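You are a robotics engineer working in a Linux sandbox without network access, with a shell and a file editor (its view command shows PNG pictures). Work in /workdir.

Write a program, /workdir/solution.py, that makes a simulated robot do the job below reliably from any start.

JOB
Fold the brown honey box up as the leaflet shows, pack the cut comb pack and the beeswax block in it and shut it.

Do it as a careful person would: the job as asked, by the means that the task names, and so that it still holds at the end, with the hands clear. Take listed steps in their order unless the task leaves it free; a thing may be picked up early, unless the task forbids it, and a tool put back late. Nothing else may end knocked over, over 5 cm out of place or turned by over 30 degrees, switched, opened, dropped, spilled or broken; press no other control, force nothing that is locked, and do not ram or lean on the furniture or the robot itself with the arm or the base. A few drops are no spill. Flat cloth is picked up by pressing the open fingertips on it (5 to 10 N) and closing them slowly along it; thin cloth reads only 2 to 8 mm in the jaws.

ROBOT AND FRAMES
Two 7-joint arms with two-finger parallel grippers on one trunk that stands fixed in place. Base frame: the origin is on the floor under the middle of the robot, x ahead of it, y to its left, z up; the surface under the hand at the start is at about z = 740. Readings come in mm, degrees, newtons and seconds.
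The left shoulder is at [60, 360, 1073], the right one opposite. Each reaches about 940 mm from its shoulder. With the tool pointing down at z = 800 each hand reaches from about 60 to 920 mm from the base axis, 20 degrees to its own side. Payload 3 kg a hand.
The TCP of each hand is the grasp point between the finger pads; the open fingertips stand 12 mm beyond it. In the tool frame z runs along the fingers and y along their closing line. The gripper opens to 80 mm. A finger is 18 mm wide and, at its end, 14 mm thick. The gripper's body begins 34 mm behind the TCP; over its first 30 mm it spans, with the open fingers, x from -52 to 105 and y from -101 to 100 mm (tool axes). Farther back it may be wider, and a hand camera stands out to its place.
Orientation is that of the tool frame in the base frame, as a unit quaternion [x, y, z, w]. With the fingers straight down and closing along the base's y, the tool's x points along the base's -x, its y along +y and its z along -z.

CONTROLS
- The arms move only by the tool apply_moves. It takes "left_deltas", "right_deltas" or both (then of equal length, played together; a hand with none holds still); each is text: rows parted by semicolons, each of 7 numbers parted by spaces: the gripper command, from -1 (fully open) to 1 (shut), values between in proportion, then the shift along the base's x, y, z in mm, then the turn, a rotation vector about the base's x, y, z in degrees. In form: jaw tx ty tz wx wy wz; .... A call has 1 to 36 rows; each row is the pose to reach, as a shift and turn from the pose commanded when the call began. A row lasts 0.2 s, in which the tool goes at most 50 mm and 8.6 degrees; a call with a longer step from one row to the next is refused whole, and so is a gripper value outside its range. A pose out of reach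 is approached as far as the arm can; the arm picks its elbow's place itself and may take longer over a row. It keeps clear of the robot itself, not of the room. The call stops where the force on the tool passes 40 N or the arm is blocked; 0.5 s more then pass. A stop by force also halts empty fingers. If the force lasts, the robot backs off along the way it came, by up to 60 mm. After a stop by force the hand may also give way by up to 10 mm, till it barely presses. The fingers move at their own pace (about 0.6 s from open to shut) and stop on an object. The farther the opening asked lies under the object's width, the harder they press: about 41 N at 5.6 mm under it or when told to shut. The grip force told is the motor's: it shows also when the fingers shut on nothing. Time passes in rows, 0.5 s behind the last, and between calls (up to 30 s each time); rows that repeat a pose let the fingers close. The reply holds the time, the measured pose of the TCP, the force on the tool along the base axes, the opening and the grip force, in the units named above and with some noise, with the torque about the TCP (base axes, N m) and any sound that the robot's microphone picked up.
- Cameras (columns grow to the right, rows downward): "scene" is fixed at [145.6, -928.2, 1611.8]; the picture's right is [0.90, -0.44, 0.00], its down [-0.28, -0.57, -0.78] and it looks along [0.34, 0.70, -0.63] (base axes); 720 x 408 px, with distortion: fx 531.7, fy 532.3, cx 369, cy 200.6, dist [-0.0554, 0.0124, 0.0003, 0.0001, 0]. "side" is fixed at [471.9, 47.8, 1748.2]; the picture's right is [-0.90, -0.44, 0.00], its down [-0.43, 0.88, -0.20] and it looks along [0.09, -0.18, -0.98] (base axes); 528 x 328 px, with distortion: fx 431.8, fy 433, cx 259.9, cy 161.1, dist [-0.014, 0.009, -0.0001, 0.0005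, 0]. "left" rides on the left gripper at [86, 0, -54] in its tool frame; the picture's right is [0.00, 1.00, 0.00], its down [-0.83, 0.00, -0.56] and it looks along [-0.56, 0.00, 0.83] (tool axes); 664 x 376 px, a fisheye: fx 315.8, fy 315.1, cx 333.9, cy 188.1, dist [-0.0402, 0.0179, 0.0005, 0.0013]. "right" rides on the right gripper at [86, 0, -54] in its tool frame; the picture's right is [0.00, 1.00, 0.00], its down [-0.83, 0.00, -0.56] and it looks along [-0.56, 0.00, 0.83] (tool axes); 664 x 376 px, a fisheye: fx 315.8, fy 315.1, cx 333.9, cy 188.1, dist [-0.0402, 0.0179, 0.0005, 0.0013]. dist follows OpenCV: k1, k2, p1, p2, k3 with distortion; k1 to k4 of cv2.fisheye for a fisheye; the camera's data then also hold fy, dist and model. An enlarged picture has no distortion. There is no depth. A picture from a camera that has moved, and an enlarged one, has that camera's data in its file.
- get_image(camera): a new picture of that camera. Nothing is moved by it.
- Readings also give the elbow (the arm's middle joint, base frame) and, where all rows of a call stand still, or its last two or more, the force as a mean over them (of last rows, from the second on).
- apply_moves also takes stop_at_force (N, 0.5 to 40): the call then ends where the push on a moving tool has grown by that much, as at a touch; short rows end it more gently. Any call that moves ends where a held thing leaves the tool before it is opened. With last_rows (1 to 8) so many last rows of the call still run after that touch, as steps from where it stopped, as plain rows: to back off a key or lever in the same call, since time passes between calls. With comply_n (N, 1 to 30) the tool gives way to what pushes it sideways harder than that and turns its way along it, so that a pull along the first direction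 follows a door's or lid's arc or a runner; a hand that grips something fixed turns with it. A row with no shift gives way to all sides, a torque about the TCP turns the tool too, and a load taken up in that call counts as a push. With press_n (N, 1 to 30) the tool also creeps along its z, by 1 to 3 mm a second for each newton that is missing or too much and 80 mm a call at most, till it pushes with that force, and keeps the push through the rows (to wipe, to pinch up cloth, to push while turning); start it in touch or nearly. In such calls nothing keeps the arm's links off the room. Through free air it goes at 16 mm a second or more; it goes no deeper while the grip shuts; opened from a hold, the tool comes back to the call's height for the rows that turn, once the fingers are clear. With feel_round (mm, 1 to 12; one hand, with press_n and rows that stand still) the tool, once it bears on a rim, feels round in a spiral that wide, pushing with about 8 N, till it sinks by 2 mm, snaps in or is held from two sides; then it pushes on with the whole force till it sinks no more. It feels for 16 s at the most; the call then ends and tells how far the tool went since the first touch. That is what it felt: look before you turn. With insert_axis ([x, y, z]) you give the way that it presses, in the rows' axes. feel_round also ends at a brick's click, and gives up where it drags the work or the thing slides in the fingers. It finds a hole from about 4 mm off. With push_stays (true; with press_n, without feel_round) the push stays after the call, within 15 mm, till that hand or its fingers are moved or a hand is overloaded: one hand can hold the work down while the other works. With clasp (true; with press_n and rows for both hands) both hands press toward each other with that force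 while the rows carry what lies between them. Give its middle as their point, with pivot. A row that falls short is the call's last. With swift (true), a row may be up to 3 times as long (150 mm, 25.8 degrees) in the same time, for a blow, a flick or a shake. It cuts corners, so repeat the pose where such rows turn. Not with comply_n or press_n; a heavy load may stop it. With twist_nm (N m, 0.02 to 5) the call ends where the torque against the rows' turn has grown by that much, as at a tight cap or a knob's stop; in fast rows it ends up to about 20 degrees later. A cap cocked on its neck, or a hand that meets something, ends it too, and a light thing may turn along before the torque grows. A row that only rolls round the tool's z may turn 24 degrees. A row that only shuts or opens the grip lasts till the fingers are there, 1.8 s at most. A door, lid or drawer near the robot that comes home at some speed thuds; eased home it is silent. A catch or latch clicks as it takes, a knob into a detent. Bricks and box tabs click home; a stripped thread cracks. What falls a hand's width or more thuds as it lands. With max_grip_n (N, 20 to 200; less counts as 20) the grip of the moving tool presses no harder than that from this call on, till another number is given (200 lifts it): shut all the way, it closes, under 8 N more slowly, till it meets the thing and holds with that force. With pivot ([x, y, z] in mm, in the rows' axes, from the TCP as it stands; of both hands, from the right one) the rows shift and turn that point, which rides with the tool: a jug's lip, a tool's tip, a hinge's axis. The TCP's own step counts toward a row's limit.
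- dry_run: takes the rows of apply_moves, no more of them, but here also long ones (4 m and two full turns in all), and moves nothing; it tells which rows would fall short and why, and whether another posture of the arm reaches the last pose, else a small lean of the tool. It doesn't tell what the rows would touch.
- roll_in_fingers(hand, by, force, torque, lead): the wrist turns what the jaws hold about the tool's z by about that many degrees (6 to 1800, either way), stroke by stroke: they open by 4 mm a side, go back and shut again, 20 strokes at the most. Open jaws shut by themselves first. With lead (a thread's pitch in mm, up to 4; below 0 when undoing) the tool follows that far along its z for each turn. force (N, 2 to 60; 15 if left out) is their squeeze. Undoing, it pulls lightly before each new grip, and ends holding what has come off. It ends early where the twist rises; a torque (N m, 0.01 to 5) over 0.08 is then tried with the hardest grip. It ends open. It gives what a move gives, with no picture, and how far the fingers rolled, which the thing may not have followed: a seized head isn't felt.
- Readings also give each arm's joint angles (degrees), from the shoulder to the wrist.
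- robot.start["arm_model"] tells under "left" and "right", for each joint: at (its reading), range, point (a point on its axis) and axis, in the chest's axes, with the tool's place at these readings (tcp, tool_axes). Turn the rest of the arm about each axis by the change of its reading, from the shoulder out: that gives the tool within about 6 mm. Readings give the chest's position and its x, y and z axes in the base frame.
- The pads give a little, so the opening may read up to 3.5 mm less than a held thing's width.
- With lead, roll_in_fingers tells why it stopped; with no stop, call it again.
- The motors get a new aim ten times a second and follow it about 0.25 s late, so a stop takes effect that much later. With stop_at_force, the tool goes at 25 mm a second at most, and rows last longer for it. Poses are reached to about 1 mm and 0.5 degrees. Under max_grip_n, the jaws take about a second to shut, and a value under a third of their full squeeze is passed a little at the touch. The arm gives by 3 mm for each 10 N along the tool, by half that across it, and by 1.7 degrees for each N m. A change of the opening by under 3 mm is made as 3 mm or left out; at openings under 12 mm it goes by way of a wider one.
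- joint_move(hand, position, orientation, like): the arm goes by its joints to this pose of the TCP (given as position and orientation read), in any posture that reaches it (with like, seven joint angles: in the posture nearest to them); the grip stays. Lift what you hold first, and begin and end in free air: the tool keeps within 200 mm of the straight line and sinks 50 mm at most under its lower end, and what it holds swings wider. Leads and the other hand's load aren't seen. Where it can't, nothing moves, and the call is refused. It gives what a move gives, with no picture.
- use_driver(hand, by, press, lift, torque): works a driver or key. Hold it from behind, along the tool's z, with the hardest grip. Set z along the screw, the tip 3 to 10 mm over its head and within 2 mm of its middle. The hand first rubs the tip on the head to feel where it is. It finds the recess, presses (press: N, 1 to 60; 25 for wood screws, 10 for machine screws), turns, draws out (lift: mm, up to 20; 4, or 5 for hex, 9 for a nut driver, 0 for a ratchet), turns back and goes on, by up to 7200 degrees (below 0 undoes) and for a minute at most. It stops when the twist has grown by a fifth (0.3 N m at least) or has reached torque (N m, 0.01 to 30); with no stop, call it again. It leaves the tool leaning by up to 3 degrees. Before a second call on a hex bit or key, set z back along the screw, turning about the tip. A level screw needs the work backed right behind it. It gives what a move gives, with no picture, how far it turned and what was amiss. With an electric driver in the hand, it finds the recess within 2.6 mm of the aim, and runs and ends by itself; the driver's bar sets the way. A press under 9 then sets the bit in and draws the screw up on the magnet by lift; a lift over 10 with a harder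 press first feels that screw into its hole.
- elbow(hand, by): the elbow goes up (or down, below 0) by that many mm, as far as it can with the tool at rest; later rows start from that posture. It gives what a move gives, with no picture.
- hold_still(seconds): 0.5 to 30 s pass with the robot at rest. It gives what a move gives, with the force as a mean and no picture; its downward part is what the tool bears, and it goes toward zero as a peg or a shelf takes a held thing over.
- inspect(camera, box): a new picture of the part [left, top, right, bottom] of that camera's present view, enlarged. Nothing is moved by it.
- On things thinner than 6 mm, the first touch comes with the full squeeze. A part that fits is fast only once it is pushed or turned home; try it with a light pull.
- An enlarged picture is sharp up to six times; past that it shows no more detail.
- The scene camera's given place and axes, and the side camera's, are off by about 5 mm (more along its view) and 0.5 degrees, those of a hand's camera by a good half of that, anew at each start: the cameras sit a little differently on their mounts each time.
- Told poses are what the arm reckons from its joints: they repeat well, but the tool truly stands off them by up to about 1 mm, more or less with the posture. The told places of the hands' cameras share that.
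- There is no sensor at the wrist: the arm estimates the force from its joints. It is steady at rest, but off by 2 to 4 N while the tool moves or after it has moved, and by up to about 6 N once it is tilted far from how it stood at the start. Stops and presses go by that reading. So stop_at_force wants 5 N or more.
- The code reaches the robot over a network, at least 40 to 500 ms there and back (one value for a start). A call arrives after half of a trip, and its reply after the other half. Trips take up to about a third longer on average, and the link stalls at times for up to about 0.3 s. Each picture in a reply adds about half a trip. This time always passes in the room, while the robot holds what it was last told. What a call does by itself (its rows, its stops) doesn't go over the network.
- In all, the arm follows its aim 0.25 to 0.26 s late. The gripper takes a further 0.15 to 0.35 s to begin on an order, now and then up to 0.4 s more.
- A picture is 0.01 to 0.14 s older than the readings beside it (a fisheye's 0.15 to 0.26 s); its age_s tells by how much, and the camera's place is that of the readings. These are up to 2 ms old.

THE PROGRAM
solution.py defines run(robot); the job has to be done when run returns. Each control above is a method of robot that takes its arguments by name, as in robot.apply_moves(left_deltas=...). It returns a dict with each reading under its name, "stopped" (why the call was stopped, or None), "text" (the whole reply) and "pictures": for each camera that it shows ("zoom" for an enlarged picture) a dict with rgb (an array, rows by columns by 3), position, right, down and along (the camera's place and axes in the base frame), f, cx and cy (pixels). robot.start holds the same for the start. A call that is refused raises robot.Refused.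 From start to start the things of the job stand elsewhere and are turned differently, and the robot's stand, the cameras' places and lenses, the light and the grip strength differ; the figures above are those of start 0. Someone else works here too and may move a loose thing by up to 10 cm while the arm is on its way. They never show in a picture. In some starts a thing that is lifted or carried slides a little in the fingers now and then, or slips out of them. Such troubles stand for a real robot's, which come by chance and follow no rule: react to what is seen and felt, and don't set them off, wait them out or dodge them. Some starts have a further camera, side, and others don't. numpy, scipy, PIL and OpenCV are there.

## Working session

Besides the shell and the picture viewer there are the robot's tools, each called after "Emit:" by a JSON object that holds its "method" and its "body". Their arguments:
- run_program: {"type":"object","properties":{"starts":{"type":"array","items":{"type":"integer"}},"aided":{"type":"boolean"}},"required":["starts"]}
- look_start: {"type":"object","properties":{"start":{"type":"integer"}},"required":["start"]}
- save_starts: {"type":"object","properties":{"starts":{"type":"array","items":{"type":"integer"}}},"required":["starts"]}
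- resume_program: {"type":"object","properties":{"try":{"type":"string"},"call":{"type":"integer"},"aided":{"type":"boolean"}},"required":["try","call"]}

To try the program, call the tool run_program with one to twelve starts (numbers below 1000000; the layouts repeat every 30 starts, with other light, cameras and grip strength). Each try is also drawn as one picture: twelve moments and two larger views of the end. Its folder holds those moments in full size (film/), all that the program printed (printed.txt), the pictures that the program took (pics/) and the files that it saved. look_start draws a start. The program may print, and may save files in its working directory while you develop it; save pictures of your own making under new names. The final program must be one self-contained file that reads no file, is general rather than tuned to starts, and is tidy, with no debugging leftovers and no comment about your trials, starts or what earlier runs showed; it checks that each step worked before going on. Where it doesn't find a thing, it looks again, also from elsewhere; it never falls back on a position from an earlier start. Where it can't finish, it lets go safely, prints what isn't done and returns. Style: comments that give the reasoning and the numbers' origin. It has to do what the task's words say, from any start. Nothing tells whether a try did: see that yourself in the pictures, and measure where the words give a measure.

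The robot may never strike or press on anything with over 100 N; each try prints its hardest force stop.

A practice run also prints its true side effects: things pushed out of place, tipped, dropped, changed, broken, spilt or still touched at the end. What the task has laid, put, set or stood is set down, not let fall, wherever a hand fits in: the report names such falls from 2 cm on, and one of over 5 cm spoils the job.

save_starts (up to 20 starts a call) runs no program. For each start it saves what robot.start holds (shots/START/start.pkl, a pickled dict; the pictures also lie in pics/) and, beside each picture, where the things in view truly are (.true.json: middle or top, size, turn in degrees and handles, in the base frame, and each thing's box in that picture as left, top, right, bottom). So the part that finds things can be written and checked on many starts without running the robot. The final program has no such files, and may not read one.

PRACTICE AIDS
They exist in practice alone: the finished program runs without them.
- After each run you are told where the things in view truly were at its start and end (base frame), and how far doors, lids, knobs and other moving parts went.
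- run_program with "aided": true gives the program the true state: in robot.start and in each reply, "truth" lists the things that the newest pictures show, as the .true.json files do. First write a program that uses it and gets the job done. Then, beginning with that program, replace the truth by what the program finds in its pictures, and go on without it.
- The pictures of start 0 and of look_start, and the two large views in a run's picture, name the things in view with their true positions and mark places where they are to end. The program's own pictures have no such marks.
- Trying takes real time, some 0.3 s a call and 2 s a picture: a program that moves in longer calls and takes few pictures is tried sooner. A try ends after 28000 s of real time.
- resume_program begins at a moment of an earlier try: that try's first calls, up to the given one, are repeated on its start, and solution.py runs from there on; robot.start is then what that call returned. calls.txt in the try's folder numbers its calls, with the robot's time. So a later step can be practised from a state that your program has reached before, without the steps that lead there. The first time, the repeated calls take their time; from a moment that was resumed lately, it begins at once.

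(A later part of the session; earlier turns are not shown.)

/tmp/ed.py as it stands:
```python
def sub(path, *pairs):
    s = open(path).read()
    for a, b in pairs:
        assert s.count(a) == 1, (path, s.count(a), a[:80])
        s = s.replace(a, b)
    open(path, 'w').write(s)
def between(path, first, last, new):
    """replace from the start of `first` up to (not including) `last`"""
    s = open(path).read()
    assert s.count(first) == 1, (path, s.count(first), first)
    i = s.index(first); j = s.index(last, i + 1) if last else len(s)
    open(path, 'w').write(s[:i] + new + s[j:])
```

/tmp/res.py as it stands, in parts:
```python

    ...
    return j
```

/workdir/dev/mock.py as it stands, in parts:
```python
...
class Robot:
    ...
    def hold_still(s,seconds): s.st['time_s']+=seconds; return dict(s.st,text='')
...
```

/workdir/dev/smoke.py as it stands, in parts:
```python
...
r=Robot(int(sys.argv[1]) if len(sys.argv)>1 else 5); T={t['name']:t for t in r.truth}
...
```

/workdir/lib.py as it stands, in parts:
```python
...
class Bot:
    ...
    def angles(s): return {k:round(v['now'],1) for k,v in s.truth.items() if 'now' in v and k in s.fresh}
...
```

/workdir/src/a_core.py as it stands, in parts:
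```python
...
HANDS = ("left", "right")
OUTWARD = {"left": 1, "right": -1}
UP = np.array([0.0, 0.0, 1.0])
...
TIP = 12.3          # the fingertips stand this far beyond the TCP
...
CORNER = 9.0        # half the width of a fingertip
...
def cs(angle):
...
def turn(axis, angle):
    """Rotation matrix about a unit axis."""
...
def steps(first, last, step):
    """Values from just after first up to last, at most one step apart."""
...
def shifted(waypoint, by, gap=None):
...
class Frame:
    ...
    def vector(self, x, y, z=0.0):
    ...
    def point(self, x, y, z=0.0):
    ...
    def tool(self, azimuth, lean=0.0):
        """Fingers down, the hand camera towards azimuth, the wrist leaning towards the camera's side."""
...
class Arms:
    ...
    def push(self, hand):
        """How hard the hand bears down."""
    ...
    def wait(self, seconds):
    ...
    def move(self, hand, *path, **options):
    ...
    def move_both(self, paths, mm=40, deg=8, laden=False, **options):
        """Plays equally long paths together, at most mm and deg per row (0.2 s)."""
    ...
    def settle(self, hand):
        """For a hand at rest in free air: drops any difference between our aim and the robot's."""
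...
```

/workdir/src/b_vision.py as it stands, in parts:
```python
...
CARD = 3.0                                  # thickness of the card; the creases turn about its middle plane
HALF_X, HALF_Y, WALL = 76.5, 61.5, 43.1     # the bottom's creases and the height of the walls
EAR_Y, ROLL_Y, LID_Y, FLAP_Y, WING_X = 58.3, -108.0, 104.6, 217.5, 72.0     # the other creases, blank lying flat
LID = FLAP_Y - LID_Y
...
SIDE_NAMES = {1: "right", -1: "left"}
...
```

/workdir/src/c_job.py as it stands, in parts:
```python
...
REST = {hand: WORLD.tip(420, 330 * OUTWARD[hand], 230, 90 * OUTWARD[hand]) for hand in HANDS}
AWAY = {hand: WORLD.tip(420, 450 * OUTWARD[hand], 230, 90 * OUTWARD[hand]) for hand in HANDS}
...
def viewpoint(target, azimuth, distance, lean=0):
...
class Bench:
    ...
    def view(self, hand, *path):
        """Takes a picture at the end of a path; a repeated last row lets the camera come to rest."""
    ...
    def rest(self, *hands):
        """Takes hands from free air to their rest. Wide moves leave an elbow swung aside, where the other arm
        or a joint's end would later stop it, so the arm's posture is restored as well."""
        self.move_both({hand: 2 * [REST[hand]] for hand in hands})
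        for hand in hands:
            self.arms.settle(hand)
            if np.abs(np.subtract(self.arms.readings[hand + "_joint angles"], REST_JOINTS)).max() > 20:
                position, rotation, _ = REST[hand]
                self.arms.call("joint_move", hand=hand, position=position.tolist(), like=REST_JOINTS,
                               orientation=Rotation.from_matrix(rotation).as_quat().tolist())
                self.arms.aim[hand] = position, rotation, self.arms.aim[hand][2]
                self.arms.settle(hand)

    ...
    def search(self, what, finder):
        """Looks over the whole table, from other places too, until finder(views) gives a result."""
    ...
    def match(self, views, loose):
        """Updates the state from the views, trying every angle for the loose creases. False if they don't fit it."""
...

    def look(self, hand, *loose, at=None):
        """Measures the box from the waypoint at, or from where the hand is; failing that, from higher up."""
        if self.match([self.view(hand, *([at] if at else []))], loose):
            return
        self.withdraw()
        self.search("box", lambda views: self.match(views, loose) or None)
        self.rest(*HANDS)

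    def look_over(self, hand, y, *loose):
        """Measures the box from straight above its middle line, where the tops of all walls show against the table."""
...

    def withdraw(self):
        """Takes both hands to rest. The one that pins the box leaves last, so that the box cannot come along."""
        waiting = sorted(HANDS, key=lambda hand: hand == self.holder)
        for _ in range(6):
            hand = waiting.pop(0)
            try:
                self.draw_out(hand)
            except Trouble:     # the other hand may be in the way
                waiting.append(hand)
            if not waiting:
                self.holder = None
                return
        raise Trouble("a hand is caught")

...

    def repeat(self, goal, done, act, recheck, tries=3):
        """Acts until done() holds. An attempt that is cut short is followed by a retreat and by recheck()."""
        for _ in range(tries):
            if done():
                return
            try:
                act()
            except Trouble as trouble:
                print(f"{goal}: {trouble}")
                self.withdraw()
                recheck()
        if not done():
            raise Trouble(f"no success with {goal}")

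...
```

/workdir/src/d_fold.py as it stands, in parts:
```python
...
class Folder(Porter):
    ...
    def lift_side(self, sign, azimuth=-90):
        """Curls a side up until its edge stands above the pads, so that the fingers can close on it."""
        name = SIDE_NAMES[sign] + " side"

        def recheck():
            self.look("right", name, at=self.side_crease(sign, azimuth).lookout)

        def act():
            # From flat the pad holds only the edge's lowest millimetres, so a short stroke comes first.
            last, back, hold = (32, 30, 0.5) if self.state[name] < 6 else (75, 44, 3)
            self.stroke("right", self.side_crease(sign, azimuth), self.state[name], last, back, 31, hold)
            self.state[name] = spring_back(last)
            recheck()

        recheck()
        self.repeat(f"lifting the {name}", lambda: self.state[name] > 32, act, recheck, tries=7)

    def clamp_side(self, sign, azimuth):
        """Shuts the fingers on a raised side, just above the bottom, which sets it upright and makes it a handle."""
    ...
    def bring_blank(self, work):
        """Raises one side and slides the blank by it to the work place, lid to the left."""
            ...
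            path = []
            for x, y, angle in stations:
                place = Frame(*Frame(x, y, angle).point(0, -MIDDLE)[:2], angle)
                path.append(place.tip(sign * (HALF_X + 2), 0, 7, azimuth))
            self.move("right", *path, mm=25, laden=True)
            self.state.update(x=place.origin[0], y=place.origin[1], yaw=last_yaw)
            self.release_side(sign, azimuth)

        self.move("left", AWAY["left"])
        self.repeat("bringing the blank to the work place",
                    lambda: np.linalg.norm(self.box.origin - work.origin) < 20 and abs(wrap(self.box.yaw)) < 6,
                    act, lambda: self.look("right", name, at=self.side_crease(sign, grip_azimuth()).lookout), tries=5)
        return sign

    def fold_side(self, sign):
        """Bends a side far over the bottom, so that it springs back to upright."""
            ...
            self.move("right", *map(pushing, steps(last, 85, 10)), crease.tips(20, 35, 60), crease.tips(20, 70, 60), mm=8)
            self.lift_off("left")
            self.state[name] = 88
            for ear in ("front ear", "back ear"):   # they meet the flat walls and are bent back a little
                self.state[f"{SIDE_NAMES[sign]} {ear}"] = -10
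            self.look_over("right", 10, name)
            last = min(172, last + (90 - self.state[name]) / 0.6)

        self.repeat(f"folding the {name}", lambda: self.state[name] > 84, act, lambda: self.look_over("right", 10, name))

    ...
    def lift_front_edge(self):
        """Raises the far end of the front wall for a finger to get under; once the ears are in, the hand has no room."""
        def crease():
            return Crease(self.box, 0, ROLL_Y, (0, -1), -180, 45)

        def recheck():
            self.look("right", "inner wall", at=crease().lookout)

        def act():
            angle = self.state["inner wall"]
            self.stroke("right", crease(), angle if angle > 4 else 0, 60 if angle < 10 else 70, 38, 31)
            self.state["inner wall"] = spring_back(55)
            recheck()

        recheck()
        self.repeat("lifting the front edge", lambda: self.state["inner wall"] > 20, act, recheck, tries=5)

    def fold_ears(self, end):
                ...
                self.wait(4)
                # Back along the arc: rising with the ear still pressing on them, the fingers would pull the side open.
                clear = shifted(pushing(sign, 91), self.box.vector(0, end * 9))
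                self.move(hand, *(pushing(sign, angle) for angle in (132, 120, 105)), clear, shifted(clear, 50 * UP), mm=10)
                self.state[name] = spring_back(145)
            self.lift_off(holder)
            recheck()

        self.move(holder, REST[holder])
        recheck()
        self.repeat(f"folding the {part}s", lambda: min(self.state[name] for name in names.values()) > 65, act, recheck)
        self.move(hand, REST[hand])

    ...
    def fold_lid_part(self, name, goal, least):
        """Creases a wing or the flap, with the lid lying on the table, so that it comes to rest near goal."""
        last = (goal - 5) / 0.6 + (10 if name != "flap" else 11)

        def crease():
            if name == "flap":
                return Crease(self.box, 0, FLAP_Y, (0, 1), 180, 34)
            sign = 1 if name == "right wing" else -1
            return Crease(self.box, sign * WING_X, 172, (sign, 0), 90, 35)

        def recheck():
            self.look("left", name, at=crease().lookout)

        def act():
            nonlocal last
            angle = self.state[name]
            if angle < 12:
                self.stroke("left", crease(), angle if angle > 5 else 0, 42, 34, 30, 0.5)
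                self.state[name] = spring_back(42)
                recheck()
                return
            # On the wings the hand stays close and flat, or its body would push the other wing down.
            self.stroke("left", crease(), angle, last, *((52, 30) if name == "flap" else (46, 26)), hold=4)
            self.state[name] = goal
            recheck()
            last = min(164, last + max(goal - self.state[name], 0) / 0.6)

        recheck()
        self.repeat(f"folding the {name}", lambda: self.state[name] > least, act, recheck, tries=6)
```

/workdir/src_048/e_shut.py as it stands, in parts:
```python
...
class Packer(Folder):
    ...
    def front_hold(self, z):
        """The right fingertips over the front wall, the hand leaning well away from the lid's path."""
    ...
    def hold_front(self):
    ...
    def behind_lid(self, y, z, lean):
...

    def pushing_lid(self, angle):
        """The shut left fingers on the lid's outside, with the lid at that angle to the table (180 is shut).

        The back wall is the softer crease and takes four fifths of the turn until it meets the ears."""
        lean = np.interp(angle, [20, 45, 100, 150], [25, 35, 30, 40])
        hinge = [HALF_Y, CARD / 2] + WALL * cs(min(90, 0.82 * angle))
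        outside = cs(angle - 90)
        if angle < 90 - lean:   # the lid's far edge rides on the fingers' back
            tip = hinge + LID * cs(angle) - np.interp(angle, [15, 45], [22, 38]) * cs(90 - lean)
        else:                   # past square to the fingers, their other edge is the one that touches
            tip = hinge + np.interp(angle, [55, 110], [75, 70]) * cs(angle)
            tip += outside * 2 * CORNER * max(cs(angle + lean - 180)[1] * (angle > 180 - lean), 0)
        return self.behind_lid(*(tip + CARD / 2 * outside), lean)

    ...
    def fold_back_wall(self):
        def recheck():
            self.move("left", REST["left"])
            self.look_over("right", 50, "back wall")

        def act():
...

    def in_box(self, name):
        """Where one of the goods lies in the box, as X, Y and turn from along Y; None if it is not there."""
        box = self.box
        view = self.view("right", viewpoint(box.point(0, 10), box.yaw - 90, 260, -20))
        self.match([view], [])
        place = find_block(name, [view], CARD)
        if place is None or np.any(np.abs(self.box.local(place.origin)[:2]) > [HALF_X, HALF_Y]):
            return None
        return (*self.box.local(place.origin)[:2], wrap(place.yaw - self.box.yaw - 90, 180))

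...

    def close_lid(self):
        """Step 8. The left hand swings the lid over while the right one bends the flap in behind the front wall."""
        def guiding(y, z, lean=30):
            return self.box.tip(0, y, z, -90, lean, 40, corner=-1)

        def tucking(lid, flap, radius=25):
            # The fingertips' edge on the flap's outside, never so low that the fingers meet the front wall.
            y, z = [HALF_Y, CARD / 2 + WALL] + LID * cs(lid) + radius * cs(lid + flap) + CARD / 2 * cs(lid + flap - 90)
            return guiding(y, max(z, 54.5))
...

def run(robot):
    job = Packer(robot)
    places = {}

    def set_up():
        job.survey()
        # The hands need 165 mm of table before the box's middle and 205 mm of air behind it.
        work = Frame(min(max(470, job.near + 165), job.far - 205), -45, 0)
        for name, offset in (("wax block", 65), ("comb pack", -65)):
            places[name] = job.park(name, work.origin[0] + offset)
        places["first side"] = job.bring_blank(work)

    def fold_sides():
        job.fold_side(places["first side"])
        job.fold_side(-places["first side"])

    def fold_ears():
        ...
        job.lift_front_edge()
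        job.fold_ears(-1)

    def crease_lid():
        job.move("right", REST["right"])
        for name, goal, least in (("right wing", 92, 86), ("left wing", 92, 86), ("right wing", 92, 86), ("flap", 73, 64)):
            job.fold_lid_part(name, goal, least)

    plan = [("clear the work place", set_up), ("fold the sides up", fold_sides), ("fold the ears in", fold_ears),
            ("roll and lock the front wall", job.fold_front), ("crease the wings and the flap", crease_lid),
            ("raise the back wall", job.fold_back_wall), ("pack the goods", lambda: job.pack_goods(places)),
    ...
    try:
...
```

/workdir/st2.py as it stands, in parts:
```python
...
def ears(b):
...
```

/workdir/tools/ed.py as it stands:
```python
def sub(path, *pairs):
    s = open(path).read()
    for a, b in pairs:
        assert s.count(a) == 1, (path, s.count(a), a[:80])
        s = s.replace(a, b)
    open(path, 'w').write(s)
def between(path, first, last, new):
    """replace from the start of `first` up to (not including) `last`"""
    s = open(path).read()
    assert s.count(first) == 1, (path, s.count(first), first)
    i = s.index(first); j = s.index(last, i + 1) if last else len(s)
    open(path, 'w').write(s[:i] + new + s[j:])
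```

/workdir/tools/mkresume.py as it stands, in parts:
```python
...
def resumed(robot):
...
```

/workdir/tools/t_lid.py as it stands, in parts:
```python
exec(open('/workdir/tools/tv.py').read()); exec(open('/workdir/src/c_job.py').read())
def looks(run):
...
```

```bash
cd /workdir; cat > /tmp/p4.py <<'EOF'
exec(open('tools/ed.py').read())
between('src/e_shut.py', '    def pushing_lid(self, angle):', '    def in_box(self', '''    def pushing_lid(self, wall, lid):
        """The shut left fingers on the lid's outside, with the back wall and the lid creased by these angles.

        The wrist leans back as far as its camera clears the table, and the fingertips keep near enough to the
        lid's far edge for the palm, 46 mm behind them, not to catch the flap."""
        angle = wall + lid
        hinge, along, outside = [HALF_Y, CARD / 2] + WALL * cs(wall), cs(angle), cs(angle - 90)
        height = (hinge + 80 * along)[1]
        lean = min(np.interp(angle, [110, 145], [50, 40]), 22 + np.degrees(np.arcsin(min(height - 6, 123) / 123)))
        skew = angle + lean - 90        # between the fingers and the lid
        if skew < 0:    # the lid's far edge rides on the fingers' back; the flap is 34 mm long and rests at 73 degrees
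            tip = hinge + LID * along - min(22, 41 - 34 * cs(skew + 73)[0]) * cs(90 - lean)
        else:           # the nearer the hinge they push, the more it is the back wall that gives
            back = min(np.interp(skew, [0, 17, 46, 60], [22, 32, 48, 70]), np.interp(angle, [110, 135], [70, 43]))
            tip = hinge + (LID - back) * along
            if skew > 90:       # past square, their other edge is the one that touches
                tip += 2 * CORNER * cs(skew - 90)[1] * outside
        return self.behind_lid(*(tip + CARD / 2 * outside), lean)

    def push_lid(self, last):
        """Pins the box and pushes the lid up from behind until it stands at last degrees to the table.

        The back wall takes most of the turn until it meets the ears. Returns the way the hand went."""
        wall, lid = self.state["back wall"], self.state["lid"]
        path = [self.pushing_lid(wall - 8, lid)]
        for angle in steps(wall + lid - 1, last, 5):
            raised = min(90, wall + 0.85 * (angle - wall - lid))
            path.append(self.pushing_lid(raised, angle - raised))
        behind = shifted(path[0], self.box.vector(0, 55))
        self.move("left", self.behind_lid(290, 160, 25))
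        if wall + lid < 135:    # beyond that the flap hangs over the front wall, and the push is a downward one
            self.hold_front()
        self.move("left", behind, mm=25)
        self.move("left", path[0], mm=10)
        self.move("left", *path[1:], mm=5)
        return [behind] + path

    def start_back_wall(self):
        """Lifts the lid by a wing, as one stiff piece with the back wall, so that the lower crease gives first."""
        box, first = self.box, max(self.state["back wall"], 0)

        def handle(angle, height=17, gap=None):
            raised = turn(box.vector(1, 0), angle)
            rotation = raised @ box.tool(90, 28)
            inward = np.interp(angle - first, [0, 20], [0, 3.5])    # keeps the crease down on the table
            tips = box.point(0, HALF_Y, CARD / 2) + raised @ box.vector(WING_X, WALL + 62 - inward, height)
            return tips - TIP * rotation[:, 2], rotation, gap

        self.move("left", handle(first, 90, 30))
        self.hold_front()
        self.move("left", handle(first), mm=8)
        self.move("left", handle(first, gap=0), max_grip_n=40)
        self.move("left", *map(handle, steps(first, 56, 3)), laden=True)    # any higher and the arms would meet
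        self.wait(3)
        self.move("left", *map(handle, steps(56, 26, 4)))
        self.move("left", handle(26, gap=25), max_grip_n=200)
        self.move("left", handle(26, 70), mm=8)
        self.move("left", self.behind_lid(290, 160, 20))
        self.state["back wall"] = 24

    def stand_back_wall(self):
        """Stands the back wall against the ears; it springs back to half way."""
        path = self.push_lid(min(108 + self.state["lid"], 130))
        self.wait(2)
        self.move("left", *path[::-1], mm=12)
        self.move("left", self.behind_lid(290, 160, 20))
        self.state["back wall"] = 44

    def fold_back_wall(self):
        def recheck():
            self.look_over("right", 80, "back wall", "lid")

        def act():
            if self.state["back wall"] + self.state["lid"] < 18:    # too low for the fingers to get under the lid
                self.start_back_wall()
            else:
                self.stand_back_wall()
            self.move("right", self.front_hold(100), mm=15)
            self.rest(*HANDS)
            recheck()

        self.rest(*HANDS)
        self.repeat("raising the back wall", lambda: self.state["back wall"] > 35, act, recheck, tries=5)

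''')
between('src/e_shut.py', '    def close_lid(self):', 'def run(robot):', '''    def tuck_flap(self):
        """Step 8. The left hand swings the lid over while the right one bends the flap in behind the front wall."""
        def guiding(y, z, lean=30):
            return self.box.tip(0, y, z, -90, lean, 40, corner=-1)

        def tucking(lid, flap, radius=25):
            # The fingertips' edge on the flap's outside, never so low that the fingers meet the front wall.
            y, z = ([HALF_Y, CARD / 2 + WALL] + LID * cs(90 + lid)
                    + radius * cs(90 + lid + flap) + CARD / 2 * cs(lid + flap))
            return guiding(y, max(z, 54.5))

        self.push_lid(145)
        if self.holder:
            self.move("right", self.front_hold(50), guiding(-85, 64, 44), mm=4)
        self.move("right", guiding(-88, 92), mm=4 if self.holder else 20)
        self.holder = None
        self.move("left", self.pushing_lid(90, 63), mm=2)
        self.state.update({"back wall": 88, "lid": 65})
        self.match([self.view("right")], [])
        self.move("right", *(tucking(63, flap) for flap in (42, 60, 75, 90, 106)), mm=2)
        down = ((67, 25), (71, 25), (74, 21), (77, 16))
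        self.move_both({"left": [self.pushing_lid(90, lid) for lid, _ in down],
                        "right": [tucking(lid, 104, radius) for lid, radius in down]}, mm=1.5)
        self.move("right", guiding(-80, 58), mm=3)
        self.move("right", guiding(-110, 110), mm=15)

    def press_lid(self):
        """Presses the lid home and gives its creases time to set."""
        for lid in (82, 86, 89, 92, 95):
            self.move("left", self.pushing_lid(90, lid), mm=2)
            if self.arms.push("left") > 18:
                break
        self.wait(10)
        self.move("left", shifted(self.arms.aim["left"], 10 * UP), mm=2)
        self.move("left", shifted(self.arms.aim["left"], self.box.vector(0, 40, 60)), mm=15)
        self.state.update({"back wall": 88, "lid": 92, "flap": 87})

    def shut(self):
        """Only the flap's friction behind the front wall keeps the lid down, so a lid that stays down is tucked in."""
        def angle():
            return self.state["back wall"] + self.state["lid"]

        def recheck():
            self.rest(*HANDS)
            self.move("left", AWAY["left"])
            self.look("right", [self.above("right", 30), viewpoint(self.box.point(0, 20, 20), self.box.yaw - 170, 280, 12)],
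                      "back wall", "lid")
            self.rest(*HANDS)

        def act():
            if angle() < 165:
                self.tuck_flap()
            else:
                self.move("left", *(shifted(self.pushing_lid(90, 72), z * UP, 0) for z in (80, 10)), mm=20)
            self.press_lid()
            recheck()

        self.rest("left")
        self.look_over("right", 80, "back wall", "lid")
        self.rest("right")
        self.repeat("shutting the lid", lambda: angle() > 175, act, recheck, tries=4)


''')
between('src/c_job.py', '    def look(self, hand', '    def withdraw(self):', '''    def look(self, hand, viewpoints, *loose):
        """Measures the box from some viewpoints; failing that, from higher up."""
        if self.match([self.view(hand, waypoint) for waypoint in viewpoints], loose):
            return
        self.withdraw()
        self.search("box", lambda views: self.match(views, loose) or None)
        self.rest(*HANDS)

    def above(self, hand, y):
        """A viewpoint straight above the box's middle line, where the tops of all walls show against the table."""
        return viewpoint(self.box.point(0, y), self.box.yaw + 90 * OUTWARD[hand], 300, -12)

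    def look_over(self, hand, y, *loose):
        self.look(hand, [self.above(hand, y)], *loose)

''')
import re
s=open('src/d_fold.py').read()
s,n=re.subn(r'self\.look\(("\w+"), ("inner wall"|name), at=(.*?\.lookout)\)', r'self.look(\1, [\3], \2)', s); print(n)
open('src/d_fold.py','w').write(s)
sub('src/d_fold.py',
('''        self.move(holder, REST[holder])
''','''        self.rest(*HANDS)
'''),
('''act, recheck)
        self.move(hand, REST[hand])''','''act, recheck,
                    tries=4)
        self.rest(hand)'''),
('''        self.repeat(f"folding the {name}", lambda: self.state[name] > 84, act, lambda: self.look_over("right", 10, name))''',
'''        self.rest(*HANDS)
        self.repeat(f"folding the {name}", lambda: self.state[name] > 84, act, lambda: self.look_over("right", 10, name),
                    tries=5)'''),
('act, recheck, tries=7)\n\n    def clamp','act, recheck, tries=9)\n\n    def clamp'),
('''self.state["inner wall"] > 20, act, recheck, tries=5)''','''self.state["inner wall"] > 20, act, recheck, tries=7)'''),
('''self.state[name] > least, act, recheck, tries=6)''','''self.state[name] > least, act, recheck, tries=9)'''),
('''        self.move("left", AWAY["left"])
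        self.repeat("bringing''','''        self.rest(*HANDS)
        self.move("left", AWAY["left"])
        self.repeat("bringing'''),
('''        return sign

    def fold_side(self, sign):''','''
    def fold_sides(self):
        for sign in sorted(SIDE_NAMES, key=lambda s: -self.state[SIDE_NAMES[s] + " side"]):     # the raised one first
            self.fold_side(sign)

    def fold_side(self, sign):'''))
sub('src/e_shut.py',
('''                self.move("left", REST["left"])

        self.repeat(f"packing''','''                self.rest(*HANDS)

        self.repeat(f"packing'''),
('''        places["first side"] = job.bring_blank(work)

    def fold_sides():
        job.fold_side(places["first side"])
        job.fold_side(-places["first side"])
''','''        job.bring_blank(work)
'''),
('("fold the sides up", fold_sides)','("fold the sides up", job.fold_sides)'),
('''        job.move("right", REST["right"])
''','''        job.rest(*HANDS)
'''))
EOF
python3 /tmp/p4.py; grep -n "REST\[" src/*.py; cat dev/smoke.py; ./mkd; python3 dev/smoke.py 5 2>&1 | tail -5
```

```text
5
src/c_job.py:41:        self.move_both({hand: 2 * [REST[hand]] for hand in hands})
src/c_job.py:45:                position, rotation, _ = REST[hand]
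import sys,os,runpy,numpy as np
sys.path.insert(0,'/workdir/dev'); from mock import Robot
os.makedirs('/tmp/mock',exist_ok=True); os.chdir('/tmp/mock'); open('log.txt','w')
G={'__name__':'x'}; exec(compile(open('/workdir/solution.py').read(),'solution.py','exec'),G)
Frame,Arms,Bench=G['Frame'],G['Arms'],G['Bench']
r=Robot(int(sys.argv[1]) if len(sys.argv)>1 else 5); T={t['name']:t for t in r.truth}
W={'comb pack':Frame(*T['cut comb pack']['centre'][:2],T['cut comb pack']['yaw']),'wax block':Frame(*T['beeswax block']['centre'][:2],T['beeswax block']['yaw'])}
held={}; am=r.apply_moves; job=[]
def apply_moves(**k):
    o=am(**k); o['text']='heard: click, click'
    for h in('left','right'):
        p=np.array(o[h+'_position']); g=o[h+'_finger_gap']; o[h+'_finger_force']=5
        if h in held:
            W[held[h]]=Frame(*p[:2],-90)
            if g>40: del held[h]
        for n,F in W.items():
            if g<1 and np.linalg.norm(F.origin[:2]-p[:2])<5 and p[2]<775 and 'max_grip_n' in k: held[h]=n
        if h in held: o[h+'_finger_gap']=G['GOODS'][held[h]][1]
        elif g<1: o[h+'_finger_gap']=3 if k.get('max_grip_n')==20 else 0
    return o
r.apply_moves=apply_moves
G['find_block']=lambda n,v,floor=0:W[n]
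b=T['brown honey box']; G['find_blank']=lambda v:dict(x=b['centre'][0],y=b['centre'][1],yaw=b['yaw'])
G['fit_box']=lambda v,s,sp,m=None:(s,m,1.0); G['climb']=lambda v,l,g,p,s,m:s
G['run'](r); print('time',r.st['time_s'],'calls',len(open('log.txt').readlines()))
ERR AttributeError("'Robot' object has no attribute 'joint_move'") [1457, 1382, 1364, 918, 525, 1410, 119]
time 85.20000000000002 calls 59
```

```bash
cd /workdir; cat > /tmp/p5.py <<'EOF'
exec(open('tools/ed.py').read())
sub('src/c_job.py', ('''        for hand in hands:
            self.arms.settle(hand)
''','''        if self.holder in hands:
            self.holder = None
        for hand in hands:
            self.arms.settle(hand)
'''),
('''                self.holder = None
                return
''','''                return
'''))
sub('dev/smoke.py', ("r.apply_moves=apply_moves\n", "r.apply_moves=apply_moves; r.joint_move=lambda **k: r.hold_still(seconds=1)\n"))
EOF
python3 /tmp/p5.py; ./mkd; python3 dev/smoke.py 5 2>&1 | tail -5; grep -E "push_lid|stand_back|start_back" /tmp/mock/log.txt | cut -c1-150 | head -30
```

```text
The box is folded, packed and shut.
time 896.5999999999992 calls 508
363  682.2 start_back_wall:1201 box 481 -61 741 y-89.6 t0 L(-181.7 154.1 91.5)(-181.5 184.1 91.5) g30.0 f5.0 F(0 0 0)  heard: click, click
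366  689.9 start_back_wall:1203 box 481 -61 741 y-89.6 t0 L(-181.7 154.1 18.5)(-181.5 184.1 18.5) g30.0 f5.0 F(0 0 0)  heard: click, click
367  690.8 start_back_wall:1204 box 481 -61 741 y-89.6 t0 L(-181.6 169.1 18.5)(-181.6 169.1 18.5) g0.0 f5.0 F(0 0 0)  heard: click, click
368  695.3 start_back_wall:1205 box 481 -61 741 y-89.6 t0 L(-119.2 168.7 95.2)(-119.2 168.7 95.2) g0.0 f5.0 F(0 0 0)  heard: click, click
369  698.3 start_back_wall:1206 box 481 -61 741 y-89.6 t0 hold_still 
370  700.6 start_back_wall:1207 box 481 -61 741 y-89.6 t0 L(-160.3 169.0 61.3)(-160.3 169.0 61.3) g0.0 f5.0 F(0 0 0)  heard: click, click
371  701.5 start_back_wall:1208 box 481 -61 741 y-89.6 t0 L(-160.4 156.5 61.3)(-160.2 181.5 61.3) g25.0 f5.0 F(0 0 0)  heard: click, click
372  703.6 start_back_wall:1209 box 481 -61 741 y-89.6 t0 L(-137.2 156.3 109.0)(-137.0 181.3 109.0) g25.0 f5.0 F(0 0 0)  heard: click, click
373  705.3 start_back_wall:1210 box 481 -61 741 y-89.6 t0 L(-313.9 97.9 156.9)(-313.9 97.9 156.9) g0.0 f5.0 F(0 0 0)  heard: click, click
380  715.9 push_lid:1182 box 481 -61 741 y-89.6 t0 L(-313.6 97.9 156.2)(-313.6 97.9 156.2) g0.0 f5.0 F(0 0 0)  heard: click, click
383  722.6 push_lid:1185 box 481 -61 741 y-89.6 t0 L(-281.9 97.7 27.2)(-281.9 97.7 27.2) g0.0 f5.0 F(0 0 0)  heard: click, click
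384  724.5 push_lid:1186 box 481 -61 741 y-89.6 t0 L(-226.9 97.4 27.2)(-226.9 97.4 27.2) g0.0 f5.0 F(0 0 0)  heard: click, click
385  732.4 push_lid:1187 box 481 -61 741 y-89.6 t0 L(-101.5 96.6 101.6)(-101.5 96.6 101.6) g0.0 f5.0 F(0 0 0)  heard: click, click
386  735.1 push_lid:1187 box 481 -61 741 y-89.6 t0 L(-70.9 96.4 79.0)(-70.9 96.4 79.0) g0.0 f5.0 F(0 0 0)  heard: click, click
387  737.1 stand_back_wall:1216 box 481 -61 741 y-89.6 t0 hold_still 
388  743.4 stand_back_wall:1217 box 481 -61 741 y-89.6 t0 L(-281.9 97.7 27.2)(-281.9 97.7 27.2) g0.0 f5.0 F(0 0 0)  heard: click, click
389  744.9 stand_back_wall:1218 box 481 -61 741 y-89.6 t0 L(-313.9 97.9 156.9)(-313.9 97.9 156.9) g0.0 f5.0 F(0 0 0)  heard: click, click
434  814.5 push_lid:1182 box 481 -61 741 y-89.6 t0 L(-313.6 97.9 156.2)(-313.6 97.9 156.2) g0.0 f5.0 F(0 0 0)  heard: click, click
437  821.2 push_lid:1185 box 481 -61 741 y-89.6 t0 L(-247.9 97.5 70.9)(-247.9 97.5 70.9) g0.0 f5.0 F(0 0 0)  heard: click, click
438  823.1 push_lid:1186 box 481 -61 741 y-89.6 t0 L(-192.9 97.2 70.9)(-192.9 97.2 70.9) g0.0 f5.0 F(0 0 0)  heard: click, click
439  831.0 push_lid:1187 box 481 -61 741 y-89.6 t0 L(-65.6 96.4 81.1)(-65.6 96.4 81.1) g0.0 f5.0 F(0 0 0)  heard: click, click
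440  834.1 push_lid:1187 box 481 -61 741 y-89.6 t0 L(-28.3 96.2 81.4)(-28.3 96.2 81.4) g0.0 f5.0 F(0 0 0)  heard: click, click
```

```bash
cd /workdir
./mkd
```

```text
(no output)
```

Emit:
{"method": "run_program", "body": {"starts": [6,8,10,13,16,24,1,2,3,4], "aided": true}}

```text
start 6: the program ran to its end; ended at 808 s after 331 calls; force stops 6, the hardest at 45 N; side effects: none; picture: runs/053_start6/film.png
truly, at the start (base frame, mm): brown honey box middle [562.0, 153.0, 741.0], turned 74.0 degrees; cut comb pack middle [342.0, 330.0, 750.0], turned -36.0 degrees; brown honey box inside top [560.0, 154.0, 743.0], turned 74.0 degrees; beeswax block middle [426.0, -185.0, 748.0], turned -56.0 degrees; brown honey box left side middle [536.0, 59.0, 741.0], turned to 0.0 degrees (shut 90.0, open 0.0); brown honey box left back ear middle [456.0, 81.0, 741.0], turned to 0.0 degrees (shut 90.0, open 0.0); brown honey box right lid wing middle [428.0, 282.0, 741.0], turned to 0.0 degrees (shut 90.0, open 0.0); brown honey box left front ear middle [618.0, 36.0, 741.0], turned to -0.0 degrees (shut 90.0, open 0.0); brown honey box left lid wing middle [381.0, 113.0, 741.0], turned to 0.0 degrees (shut 90.0, open 0.0); brown honey box right back ear middle [509.0, 270.0, 741.0], turned to 0.0 degrees (shut 90.0, open 0.0); brown honey box lid flap middle [336.0, 217.0, 741.0], turned to 0.0 degrees (shut 90.0, open 0.0); brown honey box lid middle [407.0, 197.0, 741.0], turned to -0.0 degrees (shut 90.0, open 0.0); brown honey box back wall middle [482.0, 176.0, 741.0], turned to -0.0 degrees (shut 90.0, open 0.0); brown honey box front wall middle [642.0, 131.0, 741.0], turned to -0.0 degrees (shut 90.0, open 0.0); brown honey box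 wall top middle [666.0, 124.0, 741.0], turned to -0.0 degrees (shut 90.0, open 0.0); brown honey box right side middle [589.0, 248.0, 741.0], turned to 0.0 degrees (shut 90.0, open 0.0)
truly, at the end (base frame, mm): brown honey box middle [455.0, -28.0, 742.0], turned 2.0 degrees; cut comb pack middle [405.0, -401.0, 750.0], turned -90.0 degrees; brown honey box inside top [455.0, -26.0, 743.0], turned 2.0 degrees; beeswax block middle [535.0, -402.0, 748.0], turned -90.0 degrees; brown honey box lid flap middle [448.0, 207.0, 742.0], turned to 0.2 degrees (shut 90.0, open 0.0); brown honey box inner wall middle [457.0, -111.0, 803.0], turned to 36.0 degrees (shut 90.0, open 0.0); brown honey box wall top middle [457.0, -116.0, 779.0], turned to 15.4 degrees (shut 90.0, open 0.0); brown honey box lid middle [450.0, 134.0, 741.0], turned to 0.0 degrees (shut 90.0, open 0.0); brown honey box left lid wing middle [363.0, 134.0, 742.0], turned to 0.3 degrees (shut 90.0, open 0.0); brown honey box front wall middle [457.0, -102.0, 759.0], turned to 53.7 degrees (shut 90.0, open 0.0); brown honey box left front ear middle [404.0, -89.0, 767.0], turned to 86.2 degrees (shut 90.0, open 0.0); brown honey box right lid wing middle [538.0, 139.0, 742.0], turned to 0.3 degrees (shut 90.0, open 0.0); brown honey box right front ear middle [510.0, -86.0, 767.0], turned to 86.1 degrees (shut 90.0, open 0.0); brown honey box left back ear middle [397.0, 36.0, 766.0], turned to 74.6 degrees (shut 90.0, open 0.0); brown honey box back wall middle [453.0, 56.0, 742.0], turned to -0.0 degrees (shut 90.0, open 0.0); brown honey box right back ear middle [510.0, 39.0, 766.0], turned to 74.1 degrees (shut 90.0, open 0.0)
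truly, parts that move: brown honey box left side turns from 90 (shut) to 0 (open) degrees: 0 at the start, 0 to 148.5 on the way, 81.2 at the end; brown honey box left back ear turns from 90 (shut) to 0 (open) degrees: 0 at the start, -28 to 134.6 on the way, 74.6 at the end; brown honey box right lid wing turns from 90 (shut) to 0 (open) degrees: 0 at the start, 0 to 0.3 on the way, 0.3 at the end; brown honey box left front ear turns from 90 (shut) to 0 (open) degrees: -0 at the start, -27.8 to 148.2 on the way, 86.2 at the end; brown honey box left lid wing turns from 90 (shut) to 0 (open) degrees: 0 at the start, 0 to 0.3 on the way, 0.3 at the end; brown honey box right back ear turns from 90 (shut) to 0 (open) degrees: 0 at the start, -27.9 to 134.7 on the way, 74.1 at the end; brown honey box lid flap turns from 90 (shut) to 0 (open) degrees: 0 at the start, 0 to 0.2 on the way, 0.2 at the end; brown honey box lid turns from 90 (shut) to 0 (open) degrees: -0 at the start, -0.3 to 0.1 on the way, 0 at the end
locking the front wall: right hand out of reach, approached as far as the arm can: row 1 (row 1: the arm would meet the other arm; short by 4.0 mm and 1.0 degrees)
locking the front wall: stopped in row 2 (right hand): the force on the tool passed its limit at 45 N (the readings are from after the stop); the commanded pose is now the measured one
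locking the front wall: stopped in row 3 (right hand): the force on the tool passed its limit at 40 N (the readings are from after the stop); the commanded pose is now the measured one
locking the front wall: stopped in row 3 (right hand): the force on the tool passed its limit at 40 N (the readings are from after the stop); the commanded pose is now the measured one
locking the front wall: stopped in row 3 (right hand): the force on the tool passed its limit at 40 N (the readings are from after the stop); the commanded pose is now the measured one
locking the front wall: stopped in row 2 (right hand): the force on the tool passed its limit at 40 N (the readings are from after the stop); the commanded pose is now the measured one
locking the front wall: stopped in row 3 (right hand): the force on the tool passed its limit at 40 N (the readings are from after the stop); the commanded pose is now the measured one
Stopped: no success with locking the front wall. Not done: roll and lock the front wall, crease the wings and the flap, raise the back wall, pack the goods, shut the lid.

start 8: the program ran to its end; ended at 1167 s after 553 calls; force stops 7, the hardest at 40 N; side effects: none; picture: runs/053_start8/film.png
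truly, at the start (base frame, mm): brown honey box middle [639.0, 39.0, 741.0], turned 140.0 degrees; cut comb pack middle [649.0, 354.0, 750.0], turned -29.0 degrees; brown honey box inside top [638.0, 38.0, 743.0], turned 140.0 degrees; beeswax block middle [573.0, -238.0, 748.0], turned 68.0 degrees; brown honey box right side middle [564.0, 103.0, 741.0], turned to 0.0 degrees (shut 90.0, open 0.0); brown honey box right front ear middle [620.0, 168.0, 741.0], turned to -0.0 degrees (shut 90.0, open 0.0); brown honey box right back ear middle [511.0, 39.0, 741.0], turned to 0.0 degrees (shut 90.0, open 0.0); brown honey box right lid wing middle [467.0, -29.0, 741.0], turned to 0.0 degrees (shut 90.0, open 0.0); brown honey box front wall middle [693.0, 103.0, 741.0], turned to -0.0 degrees (shut 90.0, open 0.0); brown honey box wall top middle [709.0, 122.0, 741.0], turned to -0.0 degrees (shut 90.0, open 0.0); brown honey box back wall middle [586.0, -24.0, 741.0], turned to -0.0 degrees (shut 90.0, open 0.0); brown honey box inner wall middle [725.0, 141.0, 741.0], turned to 0.0 degrees (shut 90.0, open 0.0); brown honey box left lid wing middle [601.0, -143.0, 741.0], turned to 0.0 degrees (shut 90.0, open 0.0); brown honey box lid middle [536.0, -84.0, 741.0], turned to -0.0 degrees (shut 90.0, open 0.0); brown honey box left back ear middle [661.0, -87.0, 741.0], turned to 0.0 degrees (shut 90.0, open 0.0); brown honey box lid flap middle [488.0, -140.0, 741.0], turned to 0.0 degrees (shut 90.0, open 0.0)
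truly, at the end (base frame, mm): brown honey box middle [579.0, -66.0, 741.0], turned 9.0 degrees; cut comb pack middle [542.0, -69.0, 753.0], turned -80.0 degrees; brown honey box inside top [579.0, -64.0, 743.0], turned 9.0 degrees; beeswax block middle [599.0, -57.0, 751.0], turned 99.0 degrees; brown honey box left front ear middle [540.0, -132.0, 763.0], turned to 89.6 degrees (shut 90.0, open 0.0); brown honey box wall top middle [589.0, -124.0, 785.0], turned to 78.0 degrees (shut 90.0, open 0.0); brown honey box front wall middle [589.0, -127.0, 763.0], turned to 89.5 degrees (shut 90.0, open 0.0); brown honey box left side middle [503.0, -79.0, 763.0], turned to 89.5 degrees (shut 90.0, open 0.0); brown honey box left lid wing middle [508.0, -73.0, 768.0], turned to 93.8 degrees (shut 90.0, open 0.0); brown honey box inner wall middle [588.0, -120.0, 765.0], turned to 100.8 degrees (shut 90.0, open 0.0); brown honey box lid flap middle [587.0, -115.0, 766.0], turned to 85.8 degrees (shut 90.0, open 0.0); brown honey box lid middle [578.0, -59.0, 784.0], turned to 93.8 degrees (shut 90.0, open 0.0); brown honey box left back ear middle [518.0, -17.0, 763.0], turned to 89.3 degrees (shut 90.0, open 0.0); brown honey box back wall middle [569.0, -4.0, 763.0], turned to 87.1 degrees (shut 90.0, open 0.0); brown honey box right lid wing middle [649.0, -49.0, 768.0], turned to 89.8 degrees (shut 90.0, open 0.0); brown honey box right side middle [655.0, -53.0, 763.0], turned to 89.5 degrees (shut 90.0, open 0.0)
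truly, parts that move: brown honey box right side turns from 90 (shut) to 0 (open) degrees: 0 at the start, 0 to 146.9 on the way, 89.5 at the end; brown honey box right front ear turns from 90 (shut) to 0 (open) degrees: -0 at the start, -23.9 to 149.6 on the way, 89.6 at the end; brown honey box right back ear turns from 90 (shut) to 0 (open) degrees: 0 at the start, -24.3 to 140.8 on the way, 89.3 at the end; brown honey box right lid wing turns from 90 (shut) to 0 (open) degrees: 0 at the start, 0 to 157.9 on the way, 89.8 at the end; brown honey box front wall turns from 90 (shut) to 0 (open) degrees: -0 at the start, -0.1 to 99.2 on the way, 89.5 at the end; brown honey box wall top turns from 90 (shut) to 0 (open) degrees: -0 at the start, -0.4 to 79.5 on the way, 78 at the end; brown honey box back wall turns from 90 (shut) to 0 (open) degrees: -0 at the start, -0.3 to 90.6 on the way, 87.1 at the end; brown honey box inner wall turns from 90 (shut) to 0 (open) degrees: 0 at the start, -0.2 to 120.7 on the way, 100.8 at the end
setting the comb pack aside: stopped in row 6 (left hand): the held thing left the tool; the commanded pose is now the measured one
lifting the right side: stopped in row 4 (right hand): the force on the tool passed its limit at 40 N (the readings are from after the stop); the commanded pose is now the measured one
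lifting the right side: stopped in row 11 (right hand): the force on the tool passed its limit at 40 N (the readings are from after the stop); the commanded pose is now the measured one
lifting the left side: stopped in row 4 (right hand): the force on the tool passed its limit at 40 N (the readings are from after the stop); the commanded pose is now the measured one
folding the right wing: stopped in row 1 (left hand): the force on the tool passed its limit at 40 N (the readings are from after the stop); the commanded pose is now the measured one
folding the right wing: stopped in row 16 (left hand): the force on the tool passed its limit at 40 N (the readings are from after the stop); the commanded pose is now the measured one
folding the left wing: stopped in row 3 (left hand): the force on the tool passed its limit at 40 N (the readings are from after the stop); the commanded pose is now the measured one
folding the left wing: stopped in row 4 (left hand): the force on the tool passed its limit at 40 N (the readings are from after the stop); the commanded pose is now the measured one
The box is folded, packed and shut.

start 10: the program ran to its end; ended at 937 s after 491 calls; force stops 11, the hardest at 40 N; side effects: none; picture: runs/053_start10/film.png
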